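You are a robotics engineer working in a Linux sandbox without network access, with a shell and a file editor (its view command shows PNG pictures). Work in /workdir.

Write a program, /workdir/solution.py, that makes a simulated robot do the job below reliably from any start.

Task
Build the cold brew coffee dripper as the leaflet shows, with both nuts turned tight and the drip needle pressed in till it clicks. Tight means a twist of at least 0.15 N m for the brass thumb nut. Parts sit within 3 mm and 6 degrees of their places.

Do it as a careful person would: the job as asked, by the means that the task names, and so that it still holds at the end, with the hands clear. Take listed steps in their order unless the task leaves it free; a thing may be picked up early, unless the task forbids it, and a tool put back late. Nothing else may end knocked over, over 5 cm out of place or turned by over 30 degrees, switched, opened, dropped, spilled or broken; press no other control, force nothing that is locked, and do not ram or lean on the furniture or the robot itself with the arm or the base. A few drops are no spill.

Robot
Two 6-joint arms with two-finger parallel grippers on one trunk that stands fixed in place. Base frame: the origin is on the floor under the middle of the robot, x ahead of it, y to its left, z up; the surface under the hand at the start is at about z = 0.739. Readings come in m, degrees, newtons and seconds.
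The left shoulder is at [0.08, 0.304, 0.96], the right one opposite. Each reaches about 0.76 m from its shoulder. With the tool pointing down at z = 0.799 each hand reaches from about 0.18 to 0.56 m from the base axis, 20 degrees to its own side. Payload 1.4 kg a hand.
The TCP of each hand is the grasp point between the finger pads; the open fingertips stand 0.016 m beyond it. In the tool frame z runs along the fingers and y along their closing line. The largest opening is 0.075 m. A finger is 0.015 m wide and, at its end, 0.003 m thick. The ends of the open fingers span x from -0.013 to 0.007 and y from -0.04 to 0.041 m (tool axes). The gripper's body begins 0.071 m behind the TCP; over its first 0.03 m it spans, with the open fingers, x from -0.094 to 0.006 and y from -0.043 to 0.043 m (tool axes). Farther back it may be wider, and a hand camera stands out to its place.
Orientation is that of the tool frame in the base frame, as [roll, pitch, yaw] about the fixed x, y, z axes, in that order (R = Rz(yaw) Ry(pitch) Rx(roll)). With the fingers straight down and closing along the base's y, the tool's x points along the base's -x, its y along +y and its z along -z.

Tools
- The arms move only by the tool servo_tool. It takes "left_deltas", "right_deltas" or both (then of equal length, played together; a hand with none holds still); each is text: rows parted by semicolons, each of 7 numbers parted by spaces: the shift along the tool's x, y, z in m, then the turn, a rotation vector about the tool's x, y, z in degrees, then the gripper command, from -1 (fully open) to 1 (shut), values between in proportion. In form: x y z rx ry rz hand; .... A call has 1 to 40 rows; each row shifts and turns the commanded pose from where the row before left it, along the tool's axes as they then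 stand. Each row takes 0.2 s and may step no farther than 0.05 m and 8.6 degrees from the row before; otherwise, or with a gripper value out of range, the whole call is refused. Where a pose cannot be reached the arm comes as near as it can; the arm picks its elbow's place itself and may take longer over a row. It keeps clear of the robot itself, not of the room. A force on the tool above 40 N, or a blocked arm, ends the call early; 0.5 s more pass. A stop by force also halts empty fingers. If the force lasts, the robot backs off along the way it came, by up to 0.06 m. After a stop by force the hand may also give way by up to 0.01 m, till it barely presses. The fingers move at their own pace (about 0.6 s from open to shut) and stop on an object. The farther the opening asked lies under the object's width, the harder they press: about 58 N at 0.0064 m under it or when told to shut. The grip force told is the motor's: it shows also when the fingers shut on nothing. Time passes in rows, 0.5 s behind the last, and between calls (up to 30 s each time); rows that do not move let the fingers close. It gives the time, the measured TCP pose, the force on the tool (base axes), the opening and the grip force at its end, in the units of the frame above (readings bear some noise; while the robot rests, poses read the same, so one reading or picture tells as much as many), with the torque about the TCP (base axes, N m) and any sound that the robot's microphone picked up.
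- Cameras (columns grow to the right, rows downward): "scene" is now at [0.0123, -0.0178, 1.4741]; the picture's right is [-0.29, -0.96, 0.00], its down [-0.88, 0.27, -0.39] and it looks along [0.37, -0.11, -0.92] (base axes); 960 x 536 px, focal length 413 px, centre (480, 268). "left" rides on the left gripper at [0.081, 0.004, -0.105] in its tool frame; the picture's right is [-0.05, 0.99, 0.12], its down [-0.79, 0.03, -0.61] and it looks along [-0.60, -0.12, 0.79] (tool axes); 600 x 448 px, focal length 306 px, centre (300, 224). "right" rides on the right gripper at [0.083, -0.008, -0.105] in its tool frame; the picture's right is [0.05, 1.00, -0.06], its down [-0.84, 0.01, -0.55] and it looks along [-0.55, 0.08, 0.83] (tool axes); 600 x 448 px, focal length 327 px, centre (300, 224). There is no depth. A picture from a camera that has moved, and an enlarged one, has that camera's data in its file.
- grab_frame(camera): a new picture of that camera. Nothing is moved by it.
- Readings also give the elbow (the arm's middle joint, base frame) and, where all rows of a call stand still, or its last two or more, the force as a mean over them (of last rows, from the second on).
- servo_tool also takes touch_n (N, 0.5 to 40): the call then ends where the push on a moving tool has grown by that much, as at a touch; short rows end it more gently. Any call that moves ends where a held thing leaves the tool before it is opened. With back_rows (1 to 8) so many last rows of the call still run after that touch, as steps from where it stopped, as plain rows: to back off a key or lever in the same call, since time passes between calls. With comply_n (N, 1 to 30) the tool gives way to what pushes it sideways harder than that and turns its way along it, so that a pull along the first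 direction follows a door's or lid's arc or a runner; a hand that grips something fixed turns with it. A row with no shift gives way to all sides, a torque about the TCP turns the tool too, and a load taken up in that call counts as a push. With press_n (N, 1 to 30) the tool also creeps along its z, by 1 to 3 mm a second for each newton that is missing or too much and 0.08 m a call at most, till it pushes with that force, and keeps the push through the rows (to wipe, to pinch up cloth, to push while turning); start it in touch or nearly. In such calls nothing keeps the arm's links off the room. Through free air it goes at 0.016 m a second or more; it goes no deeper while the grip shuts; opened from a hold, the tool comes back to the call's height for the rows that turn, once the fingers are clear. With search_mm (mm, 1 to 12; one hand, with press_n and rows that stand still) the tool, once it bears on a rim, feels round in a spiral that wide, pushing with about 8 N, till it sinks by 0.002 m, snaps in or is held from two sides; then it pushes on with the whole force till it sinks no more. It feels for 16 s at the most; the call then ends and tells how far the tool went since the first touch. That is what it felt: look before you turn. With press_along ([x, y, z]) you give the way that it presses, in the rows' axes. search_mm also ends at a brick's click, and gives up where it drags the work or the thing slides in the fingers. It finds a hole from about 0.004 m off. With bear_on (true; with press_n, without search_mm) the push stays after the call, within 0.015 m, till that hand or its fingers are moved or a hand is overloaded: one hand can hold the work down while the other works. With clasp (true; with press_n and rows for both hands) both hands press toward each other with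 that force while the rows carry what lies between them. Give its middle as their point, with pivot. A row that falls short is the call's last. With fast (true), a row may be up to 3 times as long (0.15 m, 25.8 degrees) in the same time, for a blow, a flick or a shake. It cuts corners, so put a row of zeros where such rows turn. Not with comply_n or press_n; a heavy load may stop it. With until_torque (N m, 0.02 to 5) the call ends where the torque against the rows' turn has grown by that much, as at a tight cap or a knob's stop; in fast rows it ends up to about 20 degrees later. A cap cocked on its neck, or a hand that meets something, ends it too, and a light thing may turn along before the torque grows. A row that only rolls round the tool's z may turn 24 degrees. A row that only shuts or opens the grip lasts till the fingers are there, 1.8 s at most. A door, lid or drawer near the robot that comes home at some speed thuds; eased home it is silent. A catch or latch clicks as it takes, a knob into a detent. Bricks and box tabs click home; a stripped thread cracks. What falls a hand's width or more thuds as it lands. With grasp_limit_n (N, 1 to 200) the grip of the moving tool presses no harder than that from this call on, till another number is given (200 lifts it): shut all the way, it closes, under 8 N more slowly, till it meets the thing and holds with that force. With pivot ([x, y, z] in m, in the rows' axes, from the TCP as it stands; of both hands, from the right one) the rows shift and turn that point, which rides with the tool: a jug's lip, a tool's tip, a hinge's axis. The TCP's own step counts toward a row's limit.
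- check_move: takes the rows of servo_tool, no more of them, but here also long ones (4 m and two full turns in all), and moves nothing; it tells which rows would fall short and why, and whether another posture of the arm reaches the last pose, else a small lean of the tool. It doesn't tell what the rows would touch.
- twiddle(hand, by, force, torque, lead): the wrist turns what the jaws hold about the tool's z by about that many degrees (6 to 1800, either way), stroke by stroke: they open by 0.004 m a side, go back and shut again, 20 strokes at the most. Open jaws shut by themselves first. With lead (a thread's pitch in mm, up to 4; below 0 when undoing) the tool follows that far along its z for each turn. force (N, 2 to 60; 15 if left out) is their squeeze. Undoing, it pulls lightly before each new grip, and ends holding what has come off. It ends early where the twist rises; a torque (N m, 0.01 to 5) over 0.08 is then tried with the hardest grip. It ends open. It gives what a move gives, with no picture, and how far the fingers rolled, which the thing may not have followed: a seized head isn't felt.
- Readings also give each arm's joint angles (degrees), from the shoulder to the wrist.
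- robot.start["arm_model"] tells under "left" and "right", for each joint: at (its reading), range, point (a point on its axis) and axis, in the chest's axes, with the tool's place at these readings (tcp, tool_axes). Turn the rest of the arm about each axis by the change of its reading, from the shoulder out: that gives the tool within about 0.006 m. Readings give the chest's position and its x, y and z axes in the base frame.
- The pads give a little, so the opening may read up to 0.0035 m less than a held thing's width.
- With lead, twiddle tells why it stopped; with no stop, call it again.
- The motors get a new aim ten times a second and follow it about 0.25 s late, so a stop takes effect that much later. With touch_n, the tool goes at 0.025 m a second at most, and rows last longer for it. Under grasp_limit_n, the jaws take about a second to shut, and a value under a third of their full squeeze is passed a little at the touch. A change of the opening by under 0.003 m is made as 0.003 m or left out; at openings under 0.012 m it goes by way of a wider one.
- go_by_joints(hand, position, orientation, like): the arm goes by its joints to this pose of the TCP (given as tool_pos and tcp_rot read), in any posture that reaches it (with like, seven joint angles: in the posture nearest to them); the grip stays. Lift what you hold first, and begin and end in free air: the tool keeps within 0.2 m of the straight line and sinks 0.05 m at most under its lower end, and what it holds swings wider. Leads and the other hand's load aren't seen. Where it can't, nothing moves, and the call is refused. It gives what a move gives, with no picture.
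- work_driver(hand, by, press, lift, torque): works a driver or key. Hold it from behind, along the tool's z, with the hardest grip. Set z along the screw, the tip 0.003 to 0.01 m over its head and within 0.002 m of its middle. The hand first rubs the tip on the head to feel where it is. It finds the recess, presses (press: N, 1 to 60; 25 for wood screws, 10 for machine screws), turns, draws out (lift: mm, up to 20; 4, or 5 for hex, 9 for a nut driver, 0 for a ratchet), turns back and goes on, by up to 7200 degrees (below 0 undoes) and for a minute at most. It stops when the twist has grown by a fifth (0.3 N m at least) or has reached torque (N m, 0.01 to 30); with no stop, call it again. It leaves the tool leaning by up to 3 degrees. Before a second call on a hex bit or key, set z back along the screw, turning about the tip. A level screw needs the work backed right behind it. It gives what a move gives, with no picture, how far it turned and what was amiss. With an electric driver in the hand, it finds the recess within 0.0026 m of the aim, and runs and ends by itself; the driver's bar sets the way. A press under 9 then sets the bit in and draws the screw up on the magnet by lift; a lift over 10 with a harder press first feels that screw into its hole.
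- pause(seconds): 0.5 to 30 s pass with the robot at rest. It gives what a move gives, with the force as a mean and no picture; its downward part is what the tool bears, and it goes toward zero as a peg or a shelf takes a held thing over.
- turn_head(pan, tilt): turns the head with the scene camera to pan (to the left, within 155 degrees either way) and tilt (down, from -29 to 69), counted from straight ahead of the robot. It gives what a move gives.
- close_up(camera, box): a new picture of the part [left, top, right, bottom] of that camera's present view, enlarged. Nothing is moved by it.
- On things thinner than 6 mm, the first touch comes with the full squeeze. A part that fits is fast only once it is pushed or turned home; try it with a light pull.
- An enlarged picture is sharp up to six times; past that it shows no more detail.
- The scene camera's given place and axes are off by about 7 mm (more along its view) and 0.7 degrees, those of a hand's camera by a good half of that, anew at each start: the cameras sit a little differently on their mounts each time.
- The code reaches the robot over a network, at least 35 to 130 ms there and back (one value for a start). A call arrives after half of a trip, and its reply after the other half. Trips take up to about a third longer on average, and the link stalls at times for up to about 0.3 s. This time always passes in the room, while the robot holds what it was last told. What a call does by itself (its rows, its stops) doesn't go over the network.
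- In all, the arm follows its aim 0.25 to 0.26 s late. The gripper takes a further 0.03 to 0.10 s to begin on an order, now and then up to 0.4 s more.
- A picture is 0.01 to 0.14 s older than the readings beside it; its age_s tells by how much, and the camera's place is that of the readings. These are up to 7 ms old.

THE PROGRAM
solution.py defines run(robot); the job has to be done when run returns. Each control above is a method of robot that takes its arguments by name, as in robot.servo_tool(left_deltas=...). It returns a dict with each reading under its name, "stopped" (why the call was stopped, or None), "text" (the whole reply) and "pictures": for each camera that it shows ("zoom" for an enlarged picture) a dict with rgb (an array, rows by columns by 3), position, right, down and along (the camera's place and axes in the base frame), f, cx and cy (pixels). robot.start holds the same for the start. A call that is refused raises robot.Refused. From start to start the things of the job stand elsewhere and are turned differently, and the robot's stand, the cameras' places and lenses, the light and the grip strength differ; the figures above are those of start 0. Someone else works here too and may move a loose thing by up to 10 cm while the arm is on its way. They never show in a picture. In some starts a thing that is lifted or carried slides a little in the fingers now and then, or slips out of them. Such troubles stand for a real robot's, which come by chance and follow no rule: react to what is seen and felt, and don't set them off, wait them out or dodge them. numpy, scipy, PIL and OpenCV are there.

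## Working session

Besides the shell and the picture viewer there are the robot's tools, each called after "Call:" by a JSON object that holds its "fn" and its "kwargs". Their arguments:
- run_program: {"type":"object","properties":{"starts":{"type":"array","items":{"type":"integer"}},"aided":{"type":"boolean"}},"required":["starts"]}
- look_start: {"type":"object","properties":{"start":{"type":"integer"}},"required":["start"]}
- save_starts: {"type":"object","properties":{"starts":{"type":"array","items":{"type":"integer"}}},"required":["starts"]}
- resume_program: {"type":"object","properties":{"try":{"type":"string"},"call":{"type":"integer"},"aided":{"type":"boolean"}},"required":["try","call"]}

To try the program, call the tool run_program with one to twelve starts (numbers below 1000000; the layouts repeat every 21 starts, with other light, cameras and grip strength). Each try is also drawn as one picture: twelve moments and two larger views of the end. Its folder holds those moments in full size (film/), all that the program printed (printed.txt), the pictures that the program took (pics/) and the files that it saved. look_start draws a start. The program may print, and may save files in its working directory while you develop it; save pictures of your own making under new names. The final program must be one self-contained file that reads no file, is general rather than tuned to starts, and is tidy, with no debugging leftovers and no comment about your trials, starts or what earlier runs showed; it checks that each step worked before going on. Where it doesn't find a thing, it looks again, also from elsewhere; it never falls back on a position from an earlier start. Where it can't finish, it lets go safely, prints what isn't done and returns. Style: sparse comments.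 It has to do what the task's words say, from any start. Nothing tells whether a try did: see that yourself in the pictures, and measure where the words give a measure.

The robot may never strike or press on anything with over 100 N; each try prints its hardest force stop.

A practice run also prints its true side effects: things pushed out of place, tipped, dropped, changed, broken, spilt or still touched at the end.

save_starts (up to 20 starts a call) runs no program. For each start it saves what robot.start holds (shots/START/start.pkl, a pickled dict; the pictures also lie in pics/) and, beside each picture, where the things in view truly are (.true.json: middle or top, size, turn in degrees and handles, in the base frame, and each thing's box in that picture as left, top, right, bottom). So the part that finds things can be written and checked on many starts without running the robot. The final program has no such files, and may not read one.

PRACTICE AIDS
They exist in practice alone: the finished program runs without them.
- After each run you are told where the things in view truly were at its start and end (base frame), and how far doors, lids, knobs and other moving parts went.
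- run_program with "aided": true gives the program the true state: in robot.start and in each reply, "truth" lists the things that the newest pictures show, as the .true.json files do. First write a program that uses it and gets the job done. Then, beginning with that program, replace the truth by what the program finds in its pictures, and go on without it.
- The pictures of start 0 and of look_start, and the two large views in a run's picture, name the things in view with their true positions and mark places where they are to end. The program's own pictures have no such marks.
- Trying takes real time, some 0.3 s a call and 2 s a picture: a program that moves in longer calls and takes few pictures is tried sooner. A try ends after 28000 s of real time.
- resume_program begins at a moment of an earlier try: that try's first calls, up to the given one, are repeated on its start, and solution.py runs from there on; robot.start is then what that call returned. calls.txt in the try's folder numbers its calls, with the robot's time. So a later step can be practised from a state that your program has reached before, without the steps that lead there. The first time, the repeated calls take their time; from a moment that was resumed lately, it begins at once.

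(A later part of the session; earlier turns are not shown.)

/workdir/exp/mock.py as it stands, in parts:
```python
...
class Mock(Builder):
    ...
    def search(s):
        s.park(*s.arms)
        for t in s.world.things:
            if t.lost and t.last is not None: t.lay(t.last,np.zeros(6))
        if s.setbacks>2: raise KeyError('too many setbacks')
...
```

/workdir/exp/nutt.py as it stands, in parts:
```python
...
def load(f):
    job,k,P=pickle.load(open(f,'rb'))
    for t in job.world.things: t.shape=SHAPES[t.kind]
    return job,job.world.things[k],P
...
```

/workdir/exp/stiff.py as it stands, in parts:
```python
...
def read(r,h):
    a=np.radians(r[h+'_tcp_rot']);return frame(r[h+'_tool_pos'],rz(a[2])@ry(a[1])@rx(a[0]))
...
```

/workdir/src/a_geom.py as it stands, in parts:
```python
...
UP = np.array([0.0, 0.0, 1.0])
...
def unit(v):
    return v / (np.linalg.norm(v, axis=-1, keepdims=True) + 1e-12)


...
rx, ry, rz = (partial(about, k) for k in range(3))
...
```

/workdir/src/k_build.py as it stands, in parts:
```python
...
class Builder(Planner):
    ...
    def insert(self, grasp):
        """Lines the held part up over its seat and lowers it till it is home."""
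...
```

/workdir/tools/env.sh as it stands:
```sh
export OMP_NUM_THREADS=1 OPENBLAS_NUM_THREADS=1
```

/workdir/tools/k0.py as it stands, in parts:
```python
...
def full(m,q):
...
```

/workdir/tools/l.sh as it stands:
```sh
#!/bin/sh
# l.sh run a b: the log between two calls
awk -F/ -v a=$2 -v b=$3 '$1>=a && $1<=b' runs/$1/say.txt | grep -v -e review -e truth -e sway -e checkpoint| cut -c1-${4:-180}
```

```bash
cd /workdir && cat tools/pp.py | head -40; ls runs/056_start540/pics | wc -l; cut -c1-110 runs/056_start540/calls.txt | awk 'NR>=560 && NR<=760' | grep -v "^$" | awk '{print $1,$2,$3,$4,$5,$6}' | paste - - - | cut -c1-200 | head -70
```

```text
import sys,glob,cv2,numpy as np
d=sys.argv[1];ims=[]
for n in sys.argv[2:]:
    f=glob.glob(f'{d}/pics/{int(n):03d}_*.png')[0];im=cv2.imread(f);im=cv2.resize(im,(int(im.shape[1]*400/im.shape[0]),400));im=cv2.copyMakeBorder(im[:,max(0,(im.shape[1]-540)//2):][:,:540],0,0,0,max(0,540-im.shape[1]),0);cv2.putText(im,n,(5,20),0,.7,(0,255,255),2);ims.append(im)
while len(ims)%3: ims.append(ims[0]*0)
cv2.imwrite('/workdir/pics/m.png',np.vstack([np.hstack(ims[k:k+3]) for k in range(0,len(ims),3)]))
912
560 832.0 s close_up  	561 833.3 s servo_tool  	562 833.4 s close_up  
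563 833.5 s close_up  	564 835.0 s servo_tool  	565 837.0 s servo_tool  
566 837.1 s close_up  	567 837.2 s close_up  	568 839.6 s servo_tool  
569 839.7 s close_up  	570 839.8 s close_up  	571 842.5 s servo_tool  
572 842.6 s close_up  	573 842.6 s close_up  	574 844.7 s servo_tool  
575 845.9 s servo_tool  	576 847.1 s servo_tool  	577 848.5 s servo_tool  
578 848.5 s close_up  	579 849.6 s servo_tool  	580 849.7 s close_up  
581 849.8 s close_up  	582 851.2 s servo_tool  	583 853.2 s servo_tool  
584 853.2 s close_up  	585 853.3 s close_up  	586 855.8 s servo_tool  
587 855.8 s close_up  	588 855.9 s close_up  	589 857.9 s servo_tool  
590 859.0 s servo_tool  	591 860.2 s servo_tool  	592 862.1 s servo_tool  
593 863.5 s servo_tool  	594 863.6 s close_up  	595 870.5 s servo_tool  
596 874.8 s servo_tool  	597 874.9 s close_up  	598 875.0 s close_up  
599 877.4 s servo_tool  	600 881.8 s servo_tool  	601 885.8 s servo_tool  
602 896.6 s servo_tool  	603 900.5 s servo_tool  	604 913.9 s servo_tool  
605 915.5 s servo_tool  	606 916.7 s servo_tool  	607 916.7 s close_up  
608 925.0 s servo_tool  	609 925.0 s grab_frame  	610 925.1 s close_up  
611 925.2 s close_up  	612 925.2 s close_up  	613 925.3 s close_up  
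614 925.4 s close_up  	615 925.5 s close_up  	616 928.2 s pause  
617 928.9 s go_by_joints  	618 929.7 s go_by_joints  	619 929.8 s grab_frame  
620 929.9 s close_up  	621 930.0 s close_up  	622 930.0 s close_up  
623 930.1 s close_up  	624 930.2 s close_up  	625 930.3 s close_up  
626 937.3 s servo_tool  	627 937.4 s close_up  	628 937.5 s close_up  
629 940.3 s servo_tool  	630 945.0 s servo_tool  	631 946.6 s servo_tool  
632 947.8 s servo_tool  	633 947.9 s close_up  	634 956.0 s servo_tool  
635 956.1 s grab_frame  	636 956.2 s close_up  	637 956.3 s close_up  
638 956.3 s close_up  	639 956.5 s close_up  	640 956.5 s close_up  
641 956.6 s close_up  	642 959.3 s pause  	643 960.1 s go_by_joints  
644 960.8 s go_by_joints  	645 961.0 s grab_frame  	646 961.1 s close_up  
647 961.2 s close_up  	648 961.2 s close_up  	649 961.3 s close_up  
650 961.4 s close_up  	651 961.5 s close_up  	652 967.8 s servo_tool  
653 967.9 s close_up  	654 968.0 s close_up  	655 970.5 s servo_tool  
656 975.4 s servo_tool  	657 977.0 s servo_tool  	658 978.2 s servo_tool  
659 978.3 s close_up  	660 986.5 s servo_tool  	661 986.6 s grab_frame  
662 986.6 s close_up  	663 986.7 s close_up  	664 986.8 s close_up  
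665 986.9 s close_up  	666 987.0 s close_up  	667 987.0 s close_up  
668 989.7 s pause  	669 990.5 s go_by_joints  	670 991.2 s go_by_joints  
671 991.3 s grab_frame  	672 991.4 s close_up  	673 991.5 s close_up  
674 991.5 s close_up  	675 991.6 s close_up  	676 991.7 s close_up  
677 991.8 s close_up  	678 998.5 s servo_tool  	679 998.6 s close_up  
680 998.6 s close_up  	681 1001.1 s servo_tool  	682 1006.1 s servo_tool  
683 1007.7 s servo_tool  	684 1008.9 s servo_tool  	685 1008.9 s close_up  
686 1017.2 s servo_tool  	687 1017.2 s grab_frame  	688 1017.3 s close_up  
689 1017.4 s close_up  	690 1017.5 s close_up  	691 1017.6 s close_up  
692 1017.6 s close_up  	693 1017.7 s close_up  	694 1020.3 s pause  
695 1021.0 s go_by_joints  	696 1021.8 s go_by_joints  	697 1021.9 s grab_frame  
698 1022.0 s close_up  	699 1022.1 s close_up  	700 1022.1 s close_up  
701 1022.2 s close_up  	702 1022.3 s close_up  	703 1022.4 s close_up  
704 1028.5 s servo_tool  	705 1028.6 s close_up  	706 1028.7 s close_up  
707 1031.2 s servo_tool  	708 1036.0 s servo_tool  	709 1037.9 s servo_tool  
710 1039.1 s servo_tool  	711 1039.2 s close_up  	712 1047.4 s servo_tool  
713 1047.4 s grab_frame  	714 1047.5 s close_up  	715 1047.6 s close_up  
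716 1047.7 s close_up  	717 1047.8 s close_up  	718 1047.8 s close_up  
719 1047.9 s close_up  	720 1050.6 s pause  	721 1051.4 s go_by_joints  
722 1052.1 s go_by_joints  	723 1052.2 s grab_frame  	724 1052.3 s close_up  
725 1052.3 s close_up  	726 1052.4 s close_up  	727 1052.5 s close_up  
728 1052.6 s close_up  	729 1052.7 s close_up  	730 1058.8 s servo_tool  
731 1058.9 s close_up  	732 1058.9 s close_up  	733 1061.4 s servo_tool  
734 1066.4 s servo_tool  	735 1068.0 s servo_tool  	736 1069.2 s servo_tool  
737 1069.2 s close_up  	738 1077.4 s servo_tool  	739 1077.5 s grab_frame  
740 1077.6 s close_up  	741 1077.7 s close_up  	742 1077.7 s close_up  
743 1077.8 s close_up  	744 1077.9 s close_up  	745 1078.0 s close_up  
746 1080.6 s pause  	747 1081.4 s go_by_joints  	748 1082.1 s go_by_joints  
749 1082.2 s grab_frame  	750 1082.3 s close_up  	751 1082.3 s close_up  
752 1082.4 s close_up  	753 1082.5 s close_up  	754 1082.6 s close_up  
755 1082.7 s close_up  	756 1089.2 s servo_tool  	757 1089.3 s close_up  
758 1089.3 s close_up  	759 1091.8 s servo_tool  	760 1093.8 s servo_tool  
```

```bash
cd /workdir && for d in runs/052_* runs/055_*; do echo "== $d"; awk '/plan nut/{f=1} /screw/{f=0} f' $d/say.txt | grep -e "lined up" -e "  down" -e "pressed" -e seated -e SETBACK | sed 's/^[0-9]*\/[0-9]*\/[0-9]* *//' | sed 's/\] \[.*/]/' | tr '\n' '|' | sed 's/seated/\n  seated/g' | cut -c1-420; echo; done | head -90
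```

```text
== runs/052_start484
lined up [-4.01 -0.09 7.57] 0.33|lined up [-1.67 0.4 7.13] 0.179|lined up [-0.03 -0.37 8.47] 0.173|down 1.5 [-0.7 -0.65 0.22]|down -1.5 [0.36 0.7 3.92]|pressed: caught? True True 8.99 [-0.13 -0.26 6.34]|
  seated True [0.5 0.37 -0.32] 1|lined up [-1.63 -0.19 5. ] 0.287|lined up [-1.47 1.45 9.68] 0.273|lined up [-0.98 0.13 10.23] 0.143|down 1.5 [0.79 -0.25 4.33]|pressed: caught? False True 0.3 [-0.18 -1.12 9.27]|lined up [-2.41 -0.11 6.6 ] 0.682|lined up [-0.68 -0.33 8.35] 0.312|down 1.5 [-0.36 1.52 4.54]|pressed: caught? False True 0.29 [-1.04 0.57 9.53]|lined up [-2.54 -3.78 6.35] 0.918|lined up [-0.68 -1.27 7.6 ] 0
  seated True [0.29 0.19 -0.06] 0.088|

== runs/052_start487
lined up [-0.86 1.27 8.67] 0.276|lined up [-0.12 0.07 9.85] 0.0888|down 1.5 [-0.33 0.15 1.79]|down -1.5 [-0.6 -0.02 -0.47]|
  seated True [0.08 -0.02 0.01] 0.021|lined up [-1.58 1.39 8.87] 0.375|lined up [-1.08 -0.62 7.98] 0.306|down 1.5 [0.19 -0.65 -0.61]|down -1.5 [0.4 -0.55 -0.91]|
  seated True [-0. -0.14 -0.16] 0.0242|

== runs/052_start488
lined up [-0.59 -0.87 8.53] 0.403|lined up [-0.13 0.21 10.06] 0.376|down 1.5 [-0.03 0.39 1.43]|down -1.5 [-0.1 0.58 -0.97]|
  seated True [0.35 -0.18 0.29] 0.0385|lined up [-1.01 0.63 5.06] 0.254|lined up [-1.04 0.12 9.27] 0.178|down 1.5 [-0.78 -0.32 2.79]|down -1.5 [0.01 0.05 0.25]|
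  seated True [0.11 0.08 0.26] 0.0647|

== runs/052_start489
lined up [-1.28 1.79 7.02] 0.646|lined up [0.22 -0.01 9.92] 0.353|down 1.5 [-0.41 0.1 2.03]|down -1.5 [-0.31 0.39 0.16]|
  seated True [0.08 0.03 0.42] 0.193|lined up [-1.44 2.73 6.19] 0.738|lined up [0.55 -0.2 9.03] 0.419|down 1.5 [1.37 -0.1 2.17]|down -1.5 [1.41 -0.63 1.35]|
  seated True [0.54 -0.27 0.83] 0.143|

== runs/052_start490
SETBACK Stopped('stopped in row 5 (right hand): the held thing left the tool; the commanded pose is now the measured one')|lined up [-1.41 -1.03 6.41] 0.45|lined up [-1.2 0.54 7.51] 0.401|lined up [-0.16 -0.73 9.52] 0.137|down 1.5 [0.25 -0.38 2.13]|down -1.5 [1.06 0.26 0.9 ]|
  seated True [0.12 0.15 0.55] 0.0245|lined up [-4.58 0.32 3.53] 2.2|lined up [-0.78 -0.64 9.91] 0.702|down 1.5 [1.68 1.92 9.76]|pressed: caught? False True -0.61 [2.81 1.45 11.2 ]|lined up [-3.44 0.89 6.15] 0.467|lined up [-0.84 -0.67 12.35] 0.305|down 1.5 [-0.56 -0.94 1.19]|down -1.5 [0.13 -0.09 0.62]|
  seated True [0. 0.09 0.12] 0.0177|

== runs/052_start491
lined up [-1.57 0.97 10.03] 0.245|lined up [-0.31 0.13 8.75] 0.433|down 1.5 [-0.03 0.16 0.55]|down -1.5 [-0.21 0.07 -0.4 ]|
  seated True [0. -0.19 0.03] 0.12|lined up [-0.6 0.6 9.31] 0.506|down 1.5 [0.16 0.41 1.46]|down -1.5 [-0.11 0.49 -0.39]|
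  seated True [0.09 -0.55 -0.08] 0.199|

== runs/052_start493
lined up [-2.44 0.31 5.07] 0.28|lined up [-1.02 0.49 7.75] 0.175|down 1.5 [-0.44 -0.13 0.28]|down -1.5 [0.39 -0.1 -0.61]|
  seated True [-0.12 -0.29 -0. ] 0.0418|lined up [-1.26 2.14 6.4 ] 0.593|lined up [0.1 0.15 8.61] 0.122|down 1.5 [-0.64 -0.12 1.15]|down -1.5 [-0.19 -0.15 0.24]|
  seated True [0.33 -0.09 0.27] 0.0356|

== runs/052_start494
lined up [-0.01 -0.34 8.98] 0.241|down 1.5 [-0.19 0.1 2.46]|down -1.5 [-1.32 -0.53 0.84]|
  seated True [0.16 -0.03 0.43] 0.011|lined up [-0.95 -0.34 9.98] 0.47|lined up [-0.48 0.55 8.91] 0.353|down 1.5 [-0.03 0.73 1.54]|down -1.5 [-0.04 0.6 0.59]|
  seated True [0.46 0.28 0.58] 0.0052|

== runs/052_start496
lined up [-0.61 -0.32 8.45] 0.545|down 1.5 [-0.85 -0.08 0.55]|down -1.5 [-1.32 -0.93 -0.43]|
  seated True [-0.07 -0.27 -0.15] 0.166|lined up [-1.31 1.13 7.16] 0.205|lined up [-0.59 0.18 9.02] 0.107|down 1.5 [-0.17 -0.07 -0.12]|down -1.5 [-0.22 -0.11 -0.28]|
  seated True [-0.38 0.13 -0.37] 0.0525|

== runs/052_start497
lined up [-1.11 -1.26 10.57] 0.273|lined up [0.12 0.97 8.63] 0.329|down 1.5 [0.29 0.37 1.35]|down -1.5 [0.86 1.45 -0.56]|
  seated True [0.22 0.5 -0.01] 0.193|lined up [0.25 1.21 9.5 ] 0.341|lined up [0.25 0.8 9.02] 0.307|down 1.5 [-0.71 0.25 2.15]|down -1.5 [-0.7 -0.26 0.18]|
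  seated True [0.31 -0.01 0.28] 0.0372|

== runs/052_start499
lined up [-1.55 1.57 7.11] 0.654|lined up [-1.4 -0.67 8.81] 0.0962|lined up [1.03 -0.21 9.83] 0.303|down 1.5 [0.7 -0.58 2.18]|down -1.5 [0.96 -0.44 0.29]|
  seated True [0.18 0. 0.31] 0.0779|lined up [-1.44 0.04 8.94] 0.189|lined up [-0.66 0.8 10.74] 0.0756|down 1.5 [-0.47 0.86 1.89]|down -1.5 [0.01 1.3 0.37]|
  seated True [0.25 0.15 0.36] 0.0856|

== runs/052_start502
lined up [0.27 2.13 5.23] 0.587|lined up [1.46 -2.09 12.26] 0.742|lined up [-2.84 0.76 6.87] 0.426|lined up [0.13 1.49 9. ] 0.306|down 1.5 [-0.01 1.62 1.07]|down -1.5 [2.2 -0.14 0.49]|
  seated True [0.4 -0.39 0.69] 0.0193|lined up [-0.55 2.94 8.05] 0.66|lined up [-1.23 -0.14 7.44] 0.295|down 1.5 [-0.08 -0.14 0.92]|down -1.5 [-0.23 -0.08 0.43]|
  seated True [0.4 -0.12 0.7 ] 0.0742|

== runs/055_start488
lined up [-1.19 -1.17 8.74] 0.547|lined up [-0.24 0.31 9.9 ] 0.22|down 1.5 [-0.39 -0.01 -0.03]|down -1.5 [-0.45 0.04 -0.3 ]|
  seated True [0.34 -0.13 0.13] 0.123|lined up [-1.83 0.8 4.67] 0.44|lined up [-0.23 0.89 10.28] 0.237|down 1.5 [0.33 0.31 2.11]|down -1.5 [0.47 0.28 0.25]|
  seated True [0.46 -0.03 0.16] 0.0251|

== runs/055_start507
lined up [-0.45 2.87 6.14] 0.45|lined up [-0.71 -1.16 9.06] 0.313|lined up [0.64 -0.44 10.38] 0.116|down 1.5 [-0. -0.24 2.55]|down -1.5 [-0.51 -0.2 0.41]|
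  seated True [0.57 -0.08 0.28] 0.134|lined up [-2.28 0.67 6.13] 0.545|lined up [-0.48 0.1 10.01] 0.227|down 1.5 [0.39 0.35 2.18]|down -1.5 [3.33 0.43 0.6 ]|
  seated True [0.34 0. 0.55] 0.0496|

== runs/055_start525
lined up [-1.85 1.8 8.27] 0.569|lined up [-0.33 -0.18 9.12] 0.332|down 1.5 [0.4 -0.24 1.7 ]|down -1.5 [0.41 -0.48 -0.34]|
  seated True [-0.09 -0.12 -0.21] 0.0144|lined up [-0.13 0.79 10.31] 0.405|down 1.5 [0.01 0.69 3.23]|down -1.5 [2.69 5.31 2.85]|pressed: caught? False True 0.276 [2.2 5.47 11.25]|lined up [-1.23 -1.61 6.59] 0.535|lined up [-0.2 0.99 9.61] 0.318|down 1.5 [0.2 1.55 3.3 ]|down -1.5 [4.17 6.64 2.52]|pressed: caught? False True 0.215 [3.01 6.58 11.12]|lined up [0.22 -2.61 9.56] 0.401|lined up [0.16 -1.23 9.87] 0.286|down 
  seated True [0.24 0.32 -0.12] 0.105|

== runs/055_start526
lined up [-0.91 -1.07 4.44] 0.778|lined up [-1.5 -2.01 8.5 ] 0.187|lined up [-0.33 0.83 10.48] 0.507|down 1.5 [-0.54 1.12 3.09]|down -1.5 [0.24 1.36 1.35]|
  seated True [0.01 0.05 0.17] 0.0684|lined up [-2.25 -0.08 5.85] 0.737|lined up [-0.77 0.12 6.27] 0.309|down 1.5 [-0.37 0.08 2.07]|down -1.5 [-0.14 0.97 0.39]|
  seated True [0.14 0.3 0.25] 0.0924|

== runs/055_start527
SETBACK Stopped('stopped in row 6 (right hand): the held thing left the tool; the commanded pose is now the measured one')|lined up [-2.17 0.81 7.47] 0.822|lined up [0.08 -0.86 9.85] 0.408|down 1.5 [0.22 -0.98 1.58]|down -1.5 [-0.09 -0.92 -0.03]|
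  seated True [-0.13 -0. 0.19] 0.208|lined up [-2.44 -0.37 6.65] 0.718|lined up [-0.76 0.49 9.5 ] 0.191|down 1.5 [0.49 0.19 1.22]|down -1.5 [0.29 -0.17 0.36]|
  seated True [0.2 0.27 0.32] 0.0629|

== runs/055_start529
lined up [-0.89 0.96 7.37] 0.545|lined up [-0.35 0.28 8.91] 0.21|down 1.5 [-0.36 -0.16 1.36]|down -1.5 [-0.19 -1.16 -0.74]|
  seated True [-0.1 -0.37 -0.01] 0.137|lined up [-0.73 0.72 10.03] 0.317|lined up [-0.67 0.18 7.46] 0.0729|down 1.5 [-1.64 0.29 0.2 ]|down -1.5 [-1.44 0.33 -0.73]|
  seated True [0.33 0.13 0.11] 0.152|
```

```bash
cd /workdir && tools/l.sh 055_start525 0 9999 200 | awk '/plan nut/{f++} f==2' | head -75
```

```text
439/734/1124 plan nut 2.12 right [-18. 61. 63. 31. -0. 0.] lean 24 24 home
442/742/1130     sight#141 nut 0.78 0.82/62 0.85/57 z2 4 d [-0.19 0.68 -1.13]
444/746/1132    settle [2.82 -1.11 0.51] 0.555 [0. 0. 0. 0. 0. 0.]
445/748/1134    settle [-0.26 0.03 -0.75] 0.184 [0.05 -0.21 0.47 0.22 -0.14 -0.2 ]
446/749/1135  gap 21.5 22.7 [0.96 -0.01 0.57]
450/759/1151     sight#142 short,shelf,short,dish,shelf,base 0.78 0.74 0.73/529 0.83/473 z2 17 d [0.85 -0.01 0.45]
450/759/1151     sight#143 nut 0.73 0.71 0.88/39 0.00/0 z2 2 d [0.35 0.77 -0.89]
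454/763/1158     sight#144 short,shelf,short,dish,shelf,base 0.79 0.73/506 0.86/416 z2 7 d [0.37 0.13 -0.1 ]
454/763/1158     sight#145 nut 0.72 0.74 0.90/39 0.96/5 z2 0 d [0.63 0.78 -0.68]
454/763/1158   lined up [-0.13 0.79 10.31] 0.405
455/766/1161   down 1.5 [0.01 0.69 3.23] [-3.3 -2.3 -2.3]
456/767/1166   down -1.5 [2.69 5.31 2.85] [0.9 3.5 6.4]
459/770/1176     sight#146 short,shelf,base 0.75 0.77/383 z2 2 d [0.18 -0.3 -0.01]
459/770/1176   pressed: caught? False True 0.276 [2.2 5.47 11.25]
462/771/1179     sight#147 short,shelf,short,dish,shelf,base 0.79 0.73/554 0.85/446 z2 3 d [-0.24 0.27 0.08]
462/771/1179     sight#148 nut 0.79 0.94/40 0.00/0 z2 0 d [0.04 0.01 -0.07]
466/775/1186     sight#149 short,shelf,short,dish,shelf,base 0.80 0.74/479 0.86/404 z2 5 d [0.37 -0.09 0.2 ]
466/775/1187     sight#150 nut 0.73 0.74 0.90/41 0.98/4 z2 0 d [-0.3 -0.2 -0.23]
466/775/1187   lined up [-1.23 -1.61 6.59] 0.535
469/778/1192     sight#151 short,shelf,short,dish,shelf,base 0.80 0.75/503 0.86/403 z2 2 d [0.04 -0.22 -0.35]
469/778/1192     sight#152 nut 0.75 0.90/40 0.00/0 z2 2 d [0.26 0.17 0.04]
469/778/1192   lined up [-0.2 0.99 9.61] 0.318
470/780/1196   down 1.5 [0.2 1.55 3.3 ] [1.5 1.6 3.9]
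471/782/1200   down -1.5 [4.17 6.64 2.52] [1. 3.6 7. ]
474/784/1213     sight#153 short,shelf,base 0.74 0.71 0.75/380 z2 2 d [0.13 -0.3 0.05]
474/784/1213   pressed: caught? False True 0.215 [3.01 6.58 11.12]
477/786/1217     sight#154 short,shelf,short,dish,shelf,base 0.79 0.73/564 0.86/433 z2 2 d [-0.1 0.09 -0.11]
477/786/1217     sight#155 nut 0.77 0.92/41 0.70/5 z2 2 d [-0.15 -0.2 0.24]
481/790/1223     sight#156 short,shelf,short,dish,shelf,base 0.80 0.75/504 0.86/425 z2 3 d [-0.4 0.35 -0.09]
481/790/1224     sight#157 nut 0.74 0.87/40 0.94/4 z2 1 d [0.03 0.02 0.03]
481/790/1224   lined up [0.22 -2.61 9.56] 0.401
484/792/1228     sight#158 short,shelf,short,dish,shelf,base 0.80 0.75/499 0.86/422 z2 2 d [0.26 -0.32 -0.17]
484/792/1228     sight#159 nut 0.76 0.90/40 0.95/4 z2 1 d [0.04 0.05 0.02]
484/792/1229   lined up [0.16 -1.23 9.87] 0.286
485/795/1233   down 1.5 [1.54 1.46 3.15] [1.9 1.9 3.1]
486/796/1238   down -1.5 [4.42 5.81 2.46] [2.1 3. 7.8]
489/799/1251     sight#160 short,shelf,base 0.73 0.70 0.75/376 z2 2 d [0.03 -0.42 -0.26]
489/799/1251   pressed: caught? False True 0.179 [4.05 6.74 11.95]
492/800/1255     sight#161 short,shelf,short,dish,shelf,base 0.79 0.74/555 0.86/434 z2 1 d [0.29 0.07 0.11]
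492/800/1255     sight#162 nut 0.77 0.93/40 0.71/4 z2 2 d [-0.03 -0.08 0.02]
496/804/1262     sight#163 short,shelf,short,dish,shelf,base 0.80 0.74/487 0.87/409 z2 2 d [0.43 -0.09 0.37]
496/804/1262     sight#164 nut 0.71 0.72 0.89/39 0.97/4 z2 0 d [0.31 0.36 0.09]
496/804/1262   lined up [1.03 -0.4 6.24] 0.465
499/807/1267     sight#165 short,shelf,short,dish,shelf,base 0.80 0.75/503 0.86/394 z2 2 d [0.02 -0.24 -0.57]
499/807/1267     sight#166 nut 0.80 0.94/39 0.94/4 z2 0 d [-0.06 -0.06 0. ]
499/807/1267   lined up [0.1 0.67 8.54] 0.256
500/810/1271   down 1.5 [-0.25 1.75 2.5 ] [2.2 2.9 1.6]
501/811/1276   down -1.5 [0.6 2.4 -0.68] [2.1 4.2 0.9]
505/814/1283     sight#167 short,shelf,short,dish,shelf,base 0.81 0.79 0.75/368 0.86/428 z2 15 d [-1.01 0.07 -0.14]
505/814/1283     sight#168 nut 0.77 0.78/61 0.95/30 z2 2 d [-0.32 0.35 -0.16]
505/814/1284   seated True [0.24 0.32 -0.12] 0.105
505/814/1284 screw right lean 0 sweep 232
507/821/1289     sight#169 short,shelf,short,dish,shelf,base 0.75 0.85/62 z2 2 d [-0.19 -0.3 -0.17]
507/821/1289     sight#170 nut 0.50 0.54 0.65/60 z2 2 d [-0.82 0.45 -0.74]
507/821/1289   seated True [-0.53 0.86 -0.79] 0.142
508/823/1290    settle [-0.59 0.82 -1.18] 0.279 [0. 0. 0. 0. 0. 0.]
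509/825/1292    settle [-0.47 0.44 -0.04] 0.396 [-0.19 -0.08 -0.11 0.14 0.17 0.16]
510/829/1309   stroke 5.21 [0. 0.05 0.11] 22.2 16.3 [0.77 0.09 1.26]
512/838/1331   stroke 4.57 [-0.06 -0.06 0.07] 22.5 17.4 [-0.27 0.74 0.95]
514/847/1357   stroke 3.93 [-0.07 0.02 0.11] 22 8.1 [-0.04 -0.67 0.96]
516/855/1380   stroke 3.28 [-0.07 -0.03 0.07] 22.5 16.9 [-0.58 0.62 1.54]
518/864/1403   stroke 2.64 [-0.04 0. 0.07] 22.2 16.1 [-0.86 -0.28 1.45]
521/869/1409     sight#171 short,shelf,short,dish,shelf,base 0.77 0.90/50 z2 1 d [0.12 -0.14 -0.45]
521/869/1409     sight#172 nut 0.66 0.63 0.74/61 z2 1 d [-0.17 -0.23 -0.38]
521/869/1409   seated True [-0.73 0.76 -4.32] 0.147
522/878/1443   stroke 1.68 [-0.04 0. 0.08] 22 13.4 [-0.81 -0.3 0.76]
524/890/1478   stroke 1.04 [-0.08 -0.05 0.1 ] 22.5 14.4 [-0.13 0.41 1.42]
526/902/1510   stroke 0.395 [-0.03 0. 0.12] 22.2 15.3 [-0.35 -0.39 1.22]
528/913/1538 STOP stopped in row 23 (right hand): the torque grew by the amount asked; the commanded pose is now the measured on
532/918/1550   tighten -0.00894 [0.02 0.02 0.05] 162
533/918/1554   tighten 0.022 [0.03 0.04 0.08] 162
534/920/1557   tighten 0.0581 [-0.01 0. 0.14] 160
535/921/1561   tighten 0.102 [-0.03 -0.04 0.18] 160
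536/922/1564   tighten 0.181 [-0.02 -0.01 0.25] 159
537/923/1568   tighten 0.209 [-0.04 -0.05 0.26] 158
```

```bash
cd /workdir && tools/l.sh 052_start484 0 9999 200 | awk '/plan nut/{f++} f==2' | head -60
```

```text
498/815/1510 plan nut 3.75 right [18. 73. 49. 17. 12. 13.] lean 43 43 home
502/829/1521     sight#165 nut 0.74 0.71 0.74/62 0.91/34 z2 2 d [0.18 -1.18 -1.39]
504/833/1523    settle [0.5 0.3 1.17] 0.216 [0. 0. 0. 0. 0. 0.]
505/834/1524  gap 25.2 26.2 [-1.38 -0.37 0.46]
509/842/1538     sight#166 short,shelf,short,dish,shelf,base 0.77 0.76 0.74/490 0.78/434 z2 20 d [-0.67 1.93 1.99]
509/842/1539     sight#167 nut 0.64 0.65 0.65 0.84/45 0.00/0 z2 1 d [1.26 1.76 1.33]
513/846/1545     sight#168 short,shelf,short,dish,shelf,base 0.78 0.76/367 0.79/401 z2 4 d [0.23 -0.79 -0.7 ]
513/846/1546     sight#169 nut 0.25 0.67 0.83/45 0.00/0 z2 0 d [-0.2 -0.32 -1.3 ]
513/846/1546   lined up [-1.63 -0.19 5. ] 0.287
516/849/1550     sight#170 short,shelf,short,dish,shelf,base 0.78 0.76/453 0.79/419 z2 2 d [0.3 -0.09 0.19]
516/849/1551     sight#171 nut 0.72 0.70 0.85/45 0.00/0 z2 0 d [0.27 0.27 -0.11]
516/849/1551   lined up [-1.47 1.45 9.68] 0.273
519/852/1555     sight#172 short,shelf,short,dish,shelf,base 0.78 0.76/457 0.78/421 z2 3 d [-0.63 0.51 -0.21]
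519/852/1555     sight#173 nut 0.67 0.66 0.79/45 0.00/0 z2 1 d [0.1 0.01 -0.04]
519/852/1555   lined up [-0.98 0.13 10.23] 0.143
520/854/1560   down 1.5 [0.79 -0.25 4.33] [5.2 7.3 3.6]
523/857/1567     sight#174 short,shelf,base 0.76 0.78/362 z2 1 d [-0. 0.02 -0.56]
523/857/1567   pressed: caught? False True 0.3 [-0.18 -1.12 9.27]
526/858/1570     sight#175 short,shelf,short,dish,shelf,base 0.78 0.76/463 0.79/443 z2 2 d [0.1 0.03 0.07]
526/858/1570     sight#176 nut 0.68 0.66 0.63 0.80/45 0.00/0 z2 0 d [0.03 0.03 -0.04]
530/862/1577     sight#177 short,shelf,short,dish,shelf,base 0.80 0.78/391 0.79/416 z2 4 d [0.99 -0.59 0.77]
530/862/1577     sight#178 nut 0.69 0.67 0.81/45 0.00/0 z2 0 d [-0. 0.01 0. ]
530/862/1577   lined up [-2.41 -0.11 6.6 ] 0.682
533/864/1583     sight#179 short,shelf,short,dish,shelf,base 0.78 0.77/431 0.79/407 z2 6 d [-0.95 0.43 -0.85]
533/864/1583     sight#180 nut 0.69 0.67 0.82/45 0.00/0 z2 0 d [-0.03 -0.01 0. ]
533/864/1583   lined up [-0.68 -0.33 8.35] 0.312
534/867/1588   down 1.5 [-0.36 1.52 4.54] [5. 6. 3.7]
537/869/1599     sight#181 short,shelf,base 0.78 0.79/355 z2 1 d [-0.11 0.32 -0.19]
537/869/1599   pressed: caught? False True 0.29 [-1.04 0.57 9.53]
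540/870/1602     sight#182 short,shelf,short,dish,shelf,base 0.79 0.78/461 0.79/425 z2 4 d [0.82 0.05 0.62]
540/870/1602     sight#183 nut 0.61 0.66 0.82/44 0.00/0 z2 0 d [0.7 0.67 0.17]
544/874/1610     sight#184 short,shelf,short,dish,shelf,base 0.80 0.78/378 0.80/395 z2 2 d [-0.69 0.51 0.06]
544/874/1610     sight#185 nut 0.65 0.67 0.83/45 0.00/0 z2 0 d [-0.78 -0.69 -0.21]
544/874/1610   lined up [-2.54 -3.78 6.35] 0.918
547/877/1616     sight#186 short,shelf,short,dish,shelf,base 0.80 0.80/398 0.79/422 z2 1 d [-0.11 -0.21 0.08]
547/877/1616     sight#187 nut 0.72 0.69 0.84/46 0.00/0 z2 0 d [0.04 0.04 -0.06]
547/877/1616   lined up [-0.68 -1.27 7.6 ] 0.271
548/879/1621   down 1.5 [0.45 0.67 4.15] [4.3 5.8 3.3]
549/880/1626   down -1.5 [1.99 3.29 3.92] [3.5 4.8 3.8]
552/883/1637     sight#188 short,shelf,base 0.77 0.79/343 z2 2 d [0.6 -0.32 -0.62]
552/883/1637   pressed: caught? False True 0.259 [0.49 3.28 9.05]
555/884/1641     sight#189 short,shelf,short,dish,shelf,base 0.78 0.76/464 0.78/433 z2 2 d [-0.37 0.2 -0.11]
555/884/1642     sight#190 nut 0.73 0.71 0.86/45 0.00/0 z2 1 d [-0.09 -0.07 -0.04]
559/888/1649     sight#191 short,shelf,short,dish,shelf,base 0.79 0.78/377 0.78/413 z2 5 d [1.17 -0.54 1.17]
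559/888/1649     sight#192 nut 0.67 0.64 0.62 0.79/46 0.00/0 z2 0 d [0.06 0.02 -0.01]
559/888/1649   lined up [-1.8 0.41 4.84] 0.946
562/891/1655     sight#193 short,shelf,short,dish,shelf,base 0.78 0.76/440 0.78/418 z2 8 d [-1.14 0.73 -0.72]
562/891/1655     sight#194 nut 0.65 0.68 0.84/45 0.00/0 z2 0 d [0.24 0.48 0.26]
562/891/1655   lined up [0.67 0.97 8.64] 0.375
563/893/1660   down 1.5 [0.46 1.03 3.99] [6.7 8.7 2.6]
564/894/1665   down -1.5 [0.19 0.8 -0.11] [6. 8.5 2.4]
568/898/1674     sight#195 short,shelf,short,dish,shelf,base 0.77 0.75 0.71/479 0.82/413 z2 12 d [-1.28 0.76 0.96]
568/898/1674     sight#196 nut 0.72 0.72 0.76/62 0.86/27 z2 1 d [-0.01 0.36 -0.14]
568/898/1674   seated True [0.29 0.19 -0.06] 0.088
568/898/1675 screw left lean 24 sweep 112
572/911/1686     sight#197 short,shelf,short,dish,shelf,base 0.80 0.76/602 0.83/447 z2 7 d [-0.98 0.04 0.29]
572/911/1686     sight#198 nut 0.78 0.85/61 0.84/34 z2 2 d [0.14 0.3 -0.21]
572/911/1686   seated True [0.59 0.34 -0.19] 0.0718
573/913/1688    settle [-0.86 -0.33 0.57] 0.158 [0. 0. 0. 0. 0. 0.]
574/917/1698   stroke 5.81 [0.04 -0.02 0.12] 26.2 26.5 [-0.3 -0.11 0.43]
```

```bash
cd /workdir && . tools/env.sh && cat > exp/nutstat.py <<'EOF'
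import sys,glob,pickle,re,numpy as np
sys.path.insert(0,'src')
from a_geom import *
np.set_printoptions(precision=1,suppress=True,linewidth=200)
rows=[]
for d in sorted(glob.glob('runs/0[45]*_start*')):
    if int(d[5:8])<44: continue
    try: L=open(d+'/say.txt').read().splitlines()
    except: continue
    R={}
    try:
        f=open(d+'/log.pkl','rb')
        while 1:
            try: n,name,kw,r=pickle.load(f)
            except Exception: break
            if name=='servo_tool': R[n]=(kw,r)
    except FileNotFoundError: continue
    step=-1;last=None;scene=0
    for i,l in enumerate(L):
        m=re.search(r'== checkpoint (\d+)',l)
        if m: step=int(m[1])
        if step not in (12,13): continue
        m=re.search(r'sight#\d+ nut .*? \d\.\d\d/(\d+)(?: \d\.\d\d/(\d+))? z2',l)
        if m: scene=int(m[2] or 0)
        vec=lambda l:[np.array(v.split(),float) for v in re.findall(r'\[([^\]]*)\]',l)]
        if 'lined up' in l: last=vec(l)[0]
        if 'down 1.5' in l:
            n=int(l.split('/')[0]);kw,r=R[n];a='left' if 'left_deltas' in kw else 'right'
            ro,p,y=np.radians(r[a+'_tcp_rot']);M=rz(y)@ry(p)@rx(ro);los=M@unit(np.array([-.081,0,.12]));h=unit(los*(1,1,0));B=np.array([h,np.cross(UP,h),UP])
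            o1,F1=vec(l);o2,F2=vec(L[i+1]) if 'down -1.5' in L[i+1] else (np.full(3,np.nan),)*2
            nxt=' '.join(L[i+1:i+5]);bad='caught? False' in nxt;pressed='pressed [' in nxt
            rows.append((bad,scene,np.degrees(np.arccos(-los[2])),*(B@last),*(B@o1),*(B@o2)))
            if bad or pressed or not o2[2]<1 or 'caught?' in nxt or '-v' in sys.argv: print(d[5:],step,a[0],'MISS' if bad else 'caught' if 'caught?' in nxt else 'ok','P' if pressed else '','sc',scene,'los %.0f'%rows[-1][2],B@last,B@o1,B@o2,'Fz',F1[2],F2[2])
rows=np.array(rows,float);ok=rows[rows[:,0]==0]
print(len(rows),len(ok))
for name,s in (('seen',ok[ok[:,1]>=12]),('unseen',ok[ok[:,1]<12])): print(name,len(s),np.nanmean(s,0),np.nanstd(s,0))
print('misses seen/unseen',np.sum((rows[:,0]==1)&(rows[:,1]>=12)),np.sum((rows[:,0]==1)&(rows[:,1]<12)))
print(np.sort(ok[:,-1]))
EOF
timeout 300 python exp/nutstat.py
```

```text
049_start451 12 r ok P sc 27 los 77 [-1.6 -0.9  7.1] [-0.7 -0.8 -0.2] [-0.1  0.8  2.9] Fz 4.0 -4.9
049_start452 13 r MISS  sc 0 los 62 [-0.4  0.4  9.1] [1.1 0.7 3.4] [4.3 0.9 3.4] Fz 0.3 6.7
049_start453 13 l ok  sc 12 los 62 [-0.2  0.6  8.7] [0.5 0.2 1.8] [ 1.  -0.4  1.1] Fz 1.8 6.5
050_start441 13 r MISS  sc 0 los 57 [-0.2 -0.1  7.9] [3.7 0.5 3.2] [nan nan nan] Fz 2.0 nan
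050_start441 13 r MISS  sc 0 los 57 [-0.1  0.1  8. ] [5.  0.9 3. ] [nan nan nan] Fz 4.1 nan
050_start441 13 r MISS  sc 0 los 56 [-0.6 -0.9  8.4] [ 3.  -0.   3.7] [nan nan nan] Fz 5.6 nan
050_start442 12 r ok  sc 20 los 76 [-1.   0.4  8.3] [-1.5  0.5  0.4] [0.2 0.6 2.4] Fz 3.9 -7.2
050_start445 12 r ok  sc 28 los 51 [-0.2 -0.  11.2] [-0.5 -0.3  3.8] [-0.3 -0.3  1.1] Fz 1.7 2.1
050_start456 12 l MISS  sc 0 los 61 [-0.2 -0.6  8.9] [ 3.1 -0.5  3.4] [ 5.5 -0.5  3.2] Fz 7.0 8.8
050_start456 12 l ok P sc 0 los 60 [-0.2 -0.7  9.4] [-0.3 -0.6  2.9] [ 4.2 -0.7  3. ] Fz 3.1 8.3
050_start459 12 l MISS  sc 30 los 71 [-1.   0.2  6.6] [ 1.2 -0.4  4.6] [nan nan nan] Fz -5.4 nan
050_start461 12 r ok  sc 32 los 75 [-0.9  0.3 10.4] [0.6 0.2 1.5] [ 0.4 -0.1  1.6] Fz -4.1 1.5
050_start461 13 l MISS  sc 26 los 64 [-1.3 -0.2  9.9] [2.2 1.1 6.5] [nan nan nan] Fz 4.7 nan
050_start461 13 l MISS  sc 26 los 64 [-0.5  0.2  7.2] [5.4 1.7 6.4] [nan nan nan] Fz 7.0 nan
050_start461 13 l MISS  sc 27 los 64 [ 0.9 -0.1  9. ] [4.  0.7 6.5] [nan nan nan] Fz 6.0 nan
050_start461 13 l MISS  sc 26 los 64 [ 0.5  1.2 10.2] [2.7 2.  5.9] [nan nan nan] Fz -2.8 nan
050_start461 13 l MISS  sc 26 los 65 [ 0.1 -1.9  8.8] [ 4.3 -0.2  5.7] [nan nan nan] Fz 7.2 nan
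050_start461 13 l MISS  sc 26 los 65 [1.4 1.1 9.5] [4.7 2.  6.1] [nan nan nan] Fz 5.4 nan
050_start461 13 l MISS  sc 26 los 65 [ 0.1 -0.1  9.7] [3.9 1.5 6. ] [nan nan nan] Fz 6.3 nan
050_start461 13 l MISS  sc 26 los 64 [-0.4 -0.8  9.3] [3.  0.8 5.9] [nan nan nan] Fz 4.3 nan
050_start461 13 l MISS  sc 26 los 64 [-1.5  1.5  7.5] [2.5 3.1 5.7] [nan nan nan] Fz 6.5 nan
050_start461 13 l MISS  sc 25 los 65 [-0.9 -1.7  9.1] [ 3.5 -0.3  6.3] [nan nan nan] Fz 6.6 nan
050_start461 13 l MISS  sc 26 los 64 [0.2 1.2 9. ] [3.2 2.1 6.3] [nan nan nan] Fz 6.4 nan
050_start461 13 l MISS  sc 27 los 64 [-2.  -0.1  8.5] [1.8 0.9 6.2] [nan nan nan] Fz 5.5 nan
050_start461 13 l MISS  sc 25 los 74 [-1.2  0.3  9.9] [2.2 1.1 5.3] [nan nan nan] Fz 4.3 nan
050_start461 13 l MISS  sc 26 los 74 [-0.1 -0.2  9.8] [2.9 0.9 6.6] [nan nan nan] Fz 3.0 nan
050_start461 13 l MISS  sc 26 los 74 [ 0.4 -1.1 13.5] [3.2 0.5 5.6] [nan nan nan] Fz 4.3 nan
050_start461 13 l MISS  sc 23 los 74 [0.6 0.8 4.9] [5.3 2.2 4.3] [nan nan nan] Fz 4.7 nan
050_start461 13 l MISS  sc 23 los 74 [-1.7  1.  10. ] [1.8 2.1 4.9] [nan nan nan] Fz 4.0 nan
050_start461 13 l MISS  sc 23 los 73 [0.7 0.  9.2] [ 1.9 -0.3  5. ] [nan nan nan] Fz 4.0 nan
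050_start461 13 l MISS  sc 28 los 67 [0.7 0.7 9.9] [2.  1.4 5.5] [nan nan nan] Fz 3.3 nan
050_start461 13 l MISS  sc 28 los 70 [-0.4  0.1  9.4] [2.6 0.9 6. ] [nan nan nan] Fz 4.6 nan
050_start461 13 l MISS  sc 30 los 68 [0.1 0.5 8.6] [3.2 2.  5.8] [nan nan nan] Fz 6.2 nan
050_start461 13 l MISS  sc 28 los 69 [-1.7 -0.8 10.2] [1.9 0.8 5.9] [nan nan nan] Fz 5.2 nan
050_start461 13 l MISS  sc 29 los 69 [ 1.7 -0.7 11. ] [2.7 1.5 5.7] [nan nan nan] Fz -3.5 nan
050_start461 13 l MISS  sc 28 los 69 [-0.   1.1 11. ] [4.  2.8 6. ] [nan nan nan] Fz 5.6 nan
050_start461 13 l MISS  sc 27 los 67 [0.  0.4 9.2] [2.4 0.9 5.6] [nan nan nan] Fz 5.0 nan
050_start461 13 l MISS  sc 27 los 67 [ 0.5  0.2 11.4] [2.4 1.3 5.2] [nan nan nan] Fz 5.5 nan
050_start461 13 l MISS  sc 27 los 67 [-2.   0.8  7.4] [1.9 2.  4. ] [nan nan nan] Fz 5.7 nan
050_start461 13 l MISS  sc 27 los 68 [ 2.1 -0.8  7.3] [4.6 0.3 3.7] [nan nan nan] Fz -0.9 nan
050_start461 13 l MISS  sc 27 los 67 [-1.2  1.7  8.9] [2.6 3.2 4.6] [nan nan nan] Fz 4.8 nan
050_start461 13 l MISS  sc 29 los 67 [-0.8 -0.6  6.4] [1.1 0.  4.9] [nan nan nan] Fz 4.1 nan
052_start484 12 r caught  sc 18 los 77 [-0.2 -0.3  8.5] [-0.9 -0.1  0.2] [0.7 0.4 3.9] Fz 3.5 -6.8
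052_start484 13 r MISS  sc 0 los 70 [-0.5  0.8 10.2] [ 0.3 -0.8  4.3] [nan nan nan] Fz 3.6 nan
052_start484 13 r MISS  sc 0 los 71 [-0.7  0.3  8.3] [0.9 1.3 4.5] [nan nan nan] Fz 3.7 nan
052_start484 13 r MISS  sc 0 los 71 [-1.4 -0.3  7.6] [0.8 0.1 4.2] [3.8 0.6 3.9] Fz 3.3 3.8
052_start489 13 l ok  sc 29 los 77 [ 0.6 -0.   9. ] [1.3 0.4 2.2] [ 1.5 -0.1  1.4] Fz 3.0 -1.3
052_start490 13 r MISS  sc 18 los 72 [-1.   0.1  9.9] [2.5 0.2 9.8] [nan nan nan] Fz -0.3 nan
055_start525 13 r MISS  sc 5 los 58 [ 0.5  0.7 10.3] [0.5 0.5 3.2] [5.7 1.9 2.9] Fz -2.3 6.4
055_start525 13 r MISS  sc 0 los 57 [0.5 0.8 9.6] [1.2 1.  3.3] [7.6 1.8 2.5] Fz 3.9 7.0
055_start525 13 r MISS  sc 4 los 58 [-0.8 -1.   9.9] [ 2.1 -0.   3.1] [7.2 1.  2.5] Fz 3.1 7.8
055_start526 12 r ok  sc 13 los 77 [ 0.2  0.9 10.5] [0.2 1.2 3.1] [1.  1.  1.4] Fz -4.4 4.4
055_start531 13 l ok  sc 28 los 77 [0.3 0.4 9.4] [0.6 0.2 2. ] [ 1.4 -0.5  2. ] Fz 3.1 -6.1
055_start535 12 l caught  sc 28 los 71 [-0.5 -0.6  6.7] [ 0.5 -0.7  1.4] [ 5.2 -0.3 -0.3] Fz 1.2 6.9
055_start536 13 r ok  sc 0 los 61 [ 0.7 -0.6 11.8] [ 0.8 -0.8  2.7] [ 1.3 -0.3  1.4] Fz 2.9 4.4
129 86
seen 68 [ 0.  26.4 63.2 -0.2  0.2  9.3 -0.1  0.   1.6  0.2 -0.1  0.3] [0.  5.4 9.3 0.5 0.5 1.1 0.6 0.6 1.  1.  0.5 0.9]
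unseen 18 [ 0.   2.8 64.9 -0.1  0.1  8.7  0.4  0.   2.   1.1  0.1 -0. ] [0.  4.3 8.7 0.9 0.5 1.3 0.8 0.6 1.4 1.2 0.5 1. ]
misses seen/unseen 32 11
[-1.9 -1.2 -1.  -0.9 -0.8 -0.8 -0.7 -0.7 -0.7 -0.7 -0.7 -0.6 -0.6 -0.6 -0.6 -0.6 -0.5 -0.5 -0.4 -0.4 -0.4 -0.4 -0.4 -0.3 -0.3 -0.3 -0.3 -0.3 -0.2 -0.2 -0.2 -0.1 -0.   0.   0.1  0.1  0.1  0.1  0.1
  0.1  0.1  0.2  0.2  0.2  0.2  0.2  0.2  0.2  0.2  0.3  0.3  0.3  0.3  0.4  0.4  0.4  0.4  0.4  0.4  0.4  0.5  0.5  0.5  0.5  0.5  0.6  0.6  0.6  0.8  0.8  0.8  0.9  0.9  0.9  0.9  1.1  1.1  1.4
  1.4  1.4  1.6  2.   2.4  2.9  3.   3.9]
```

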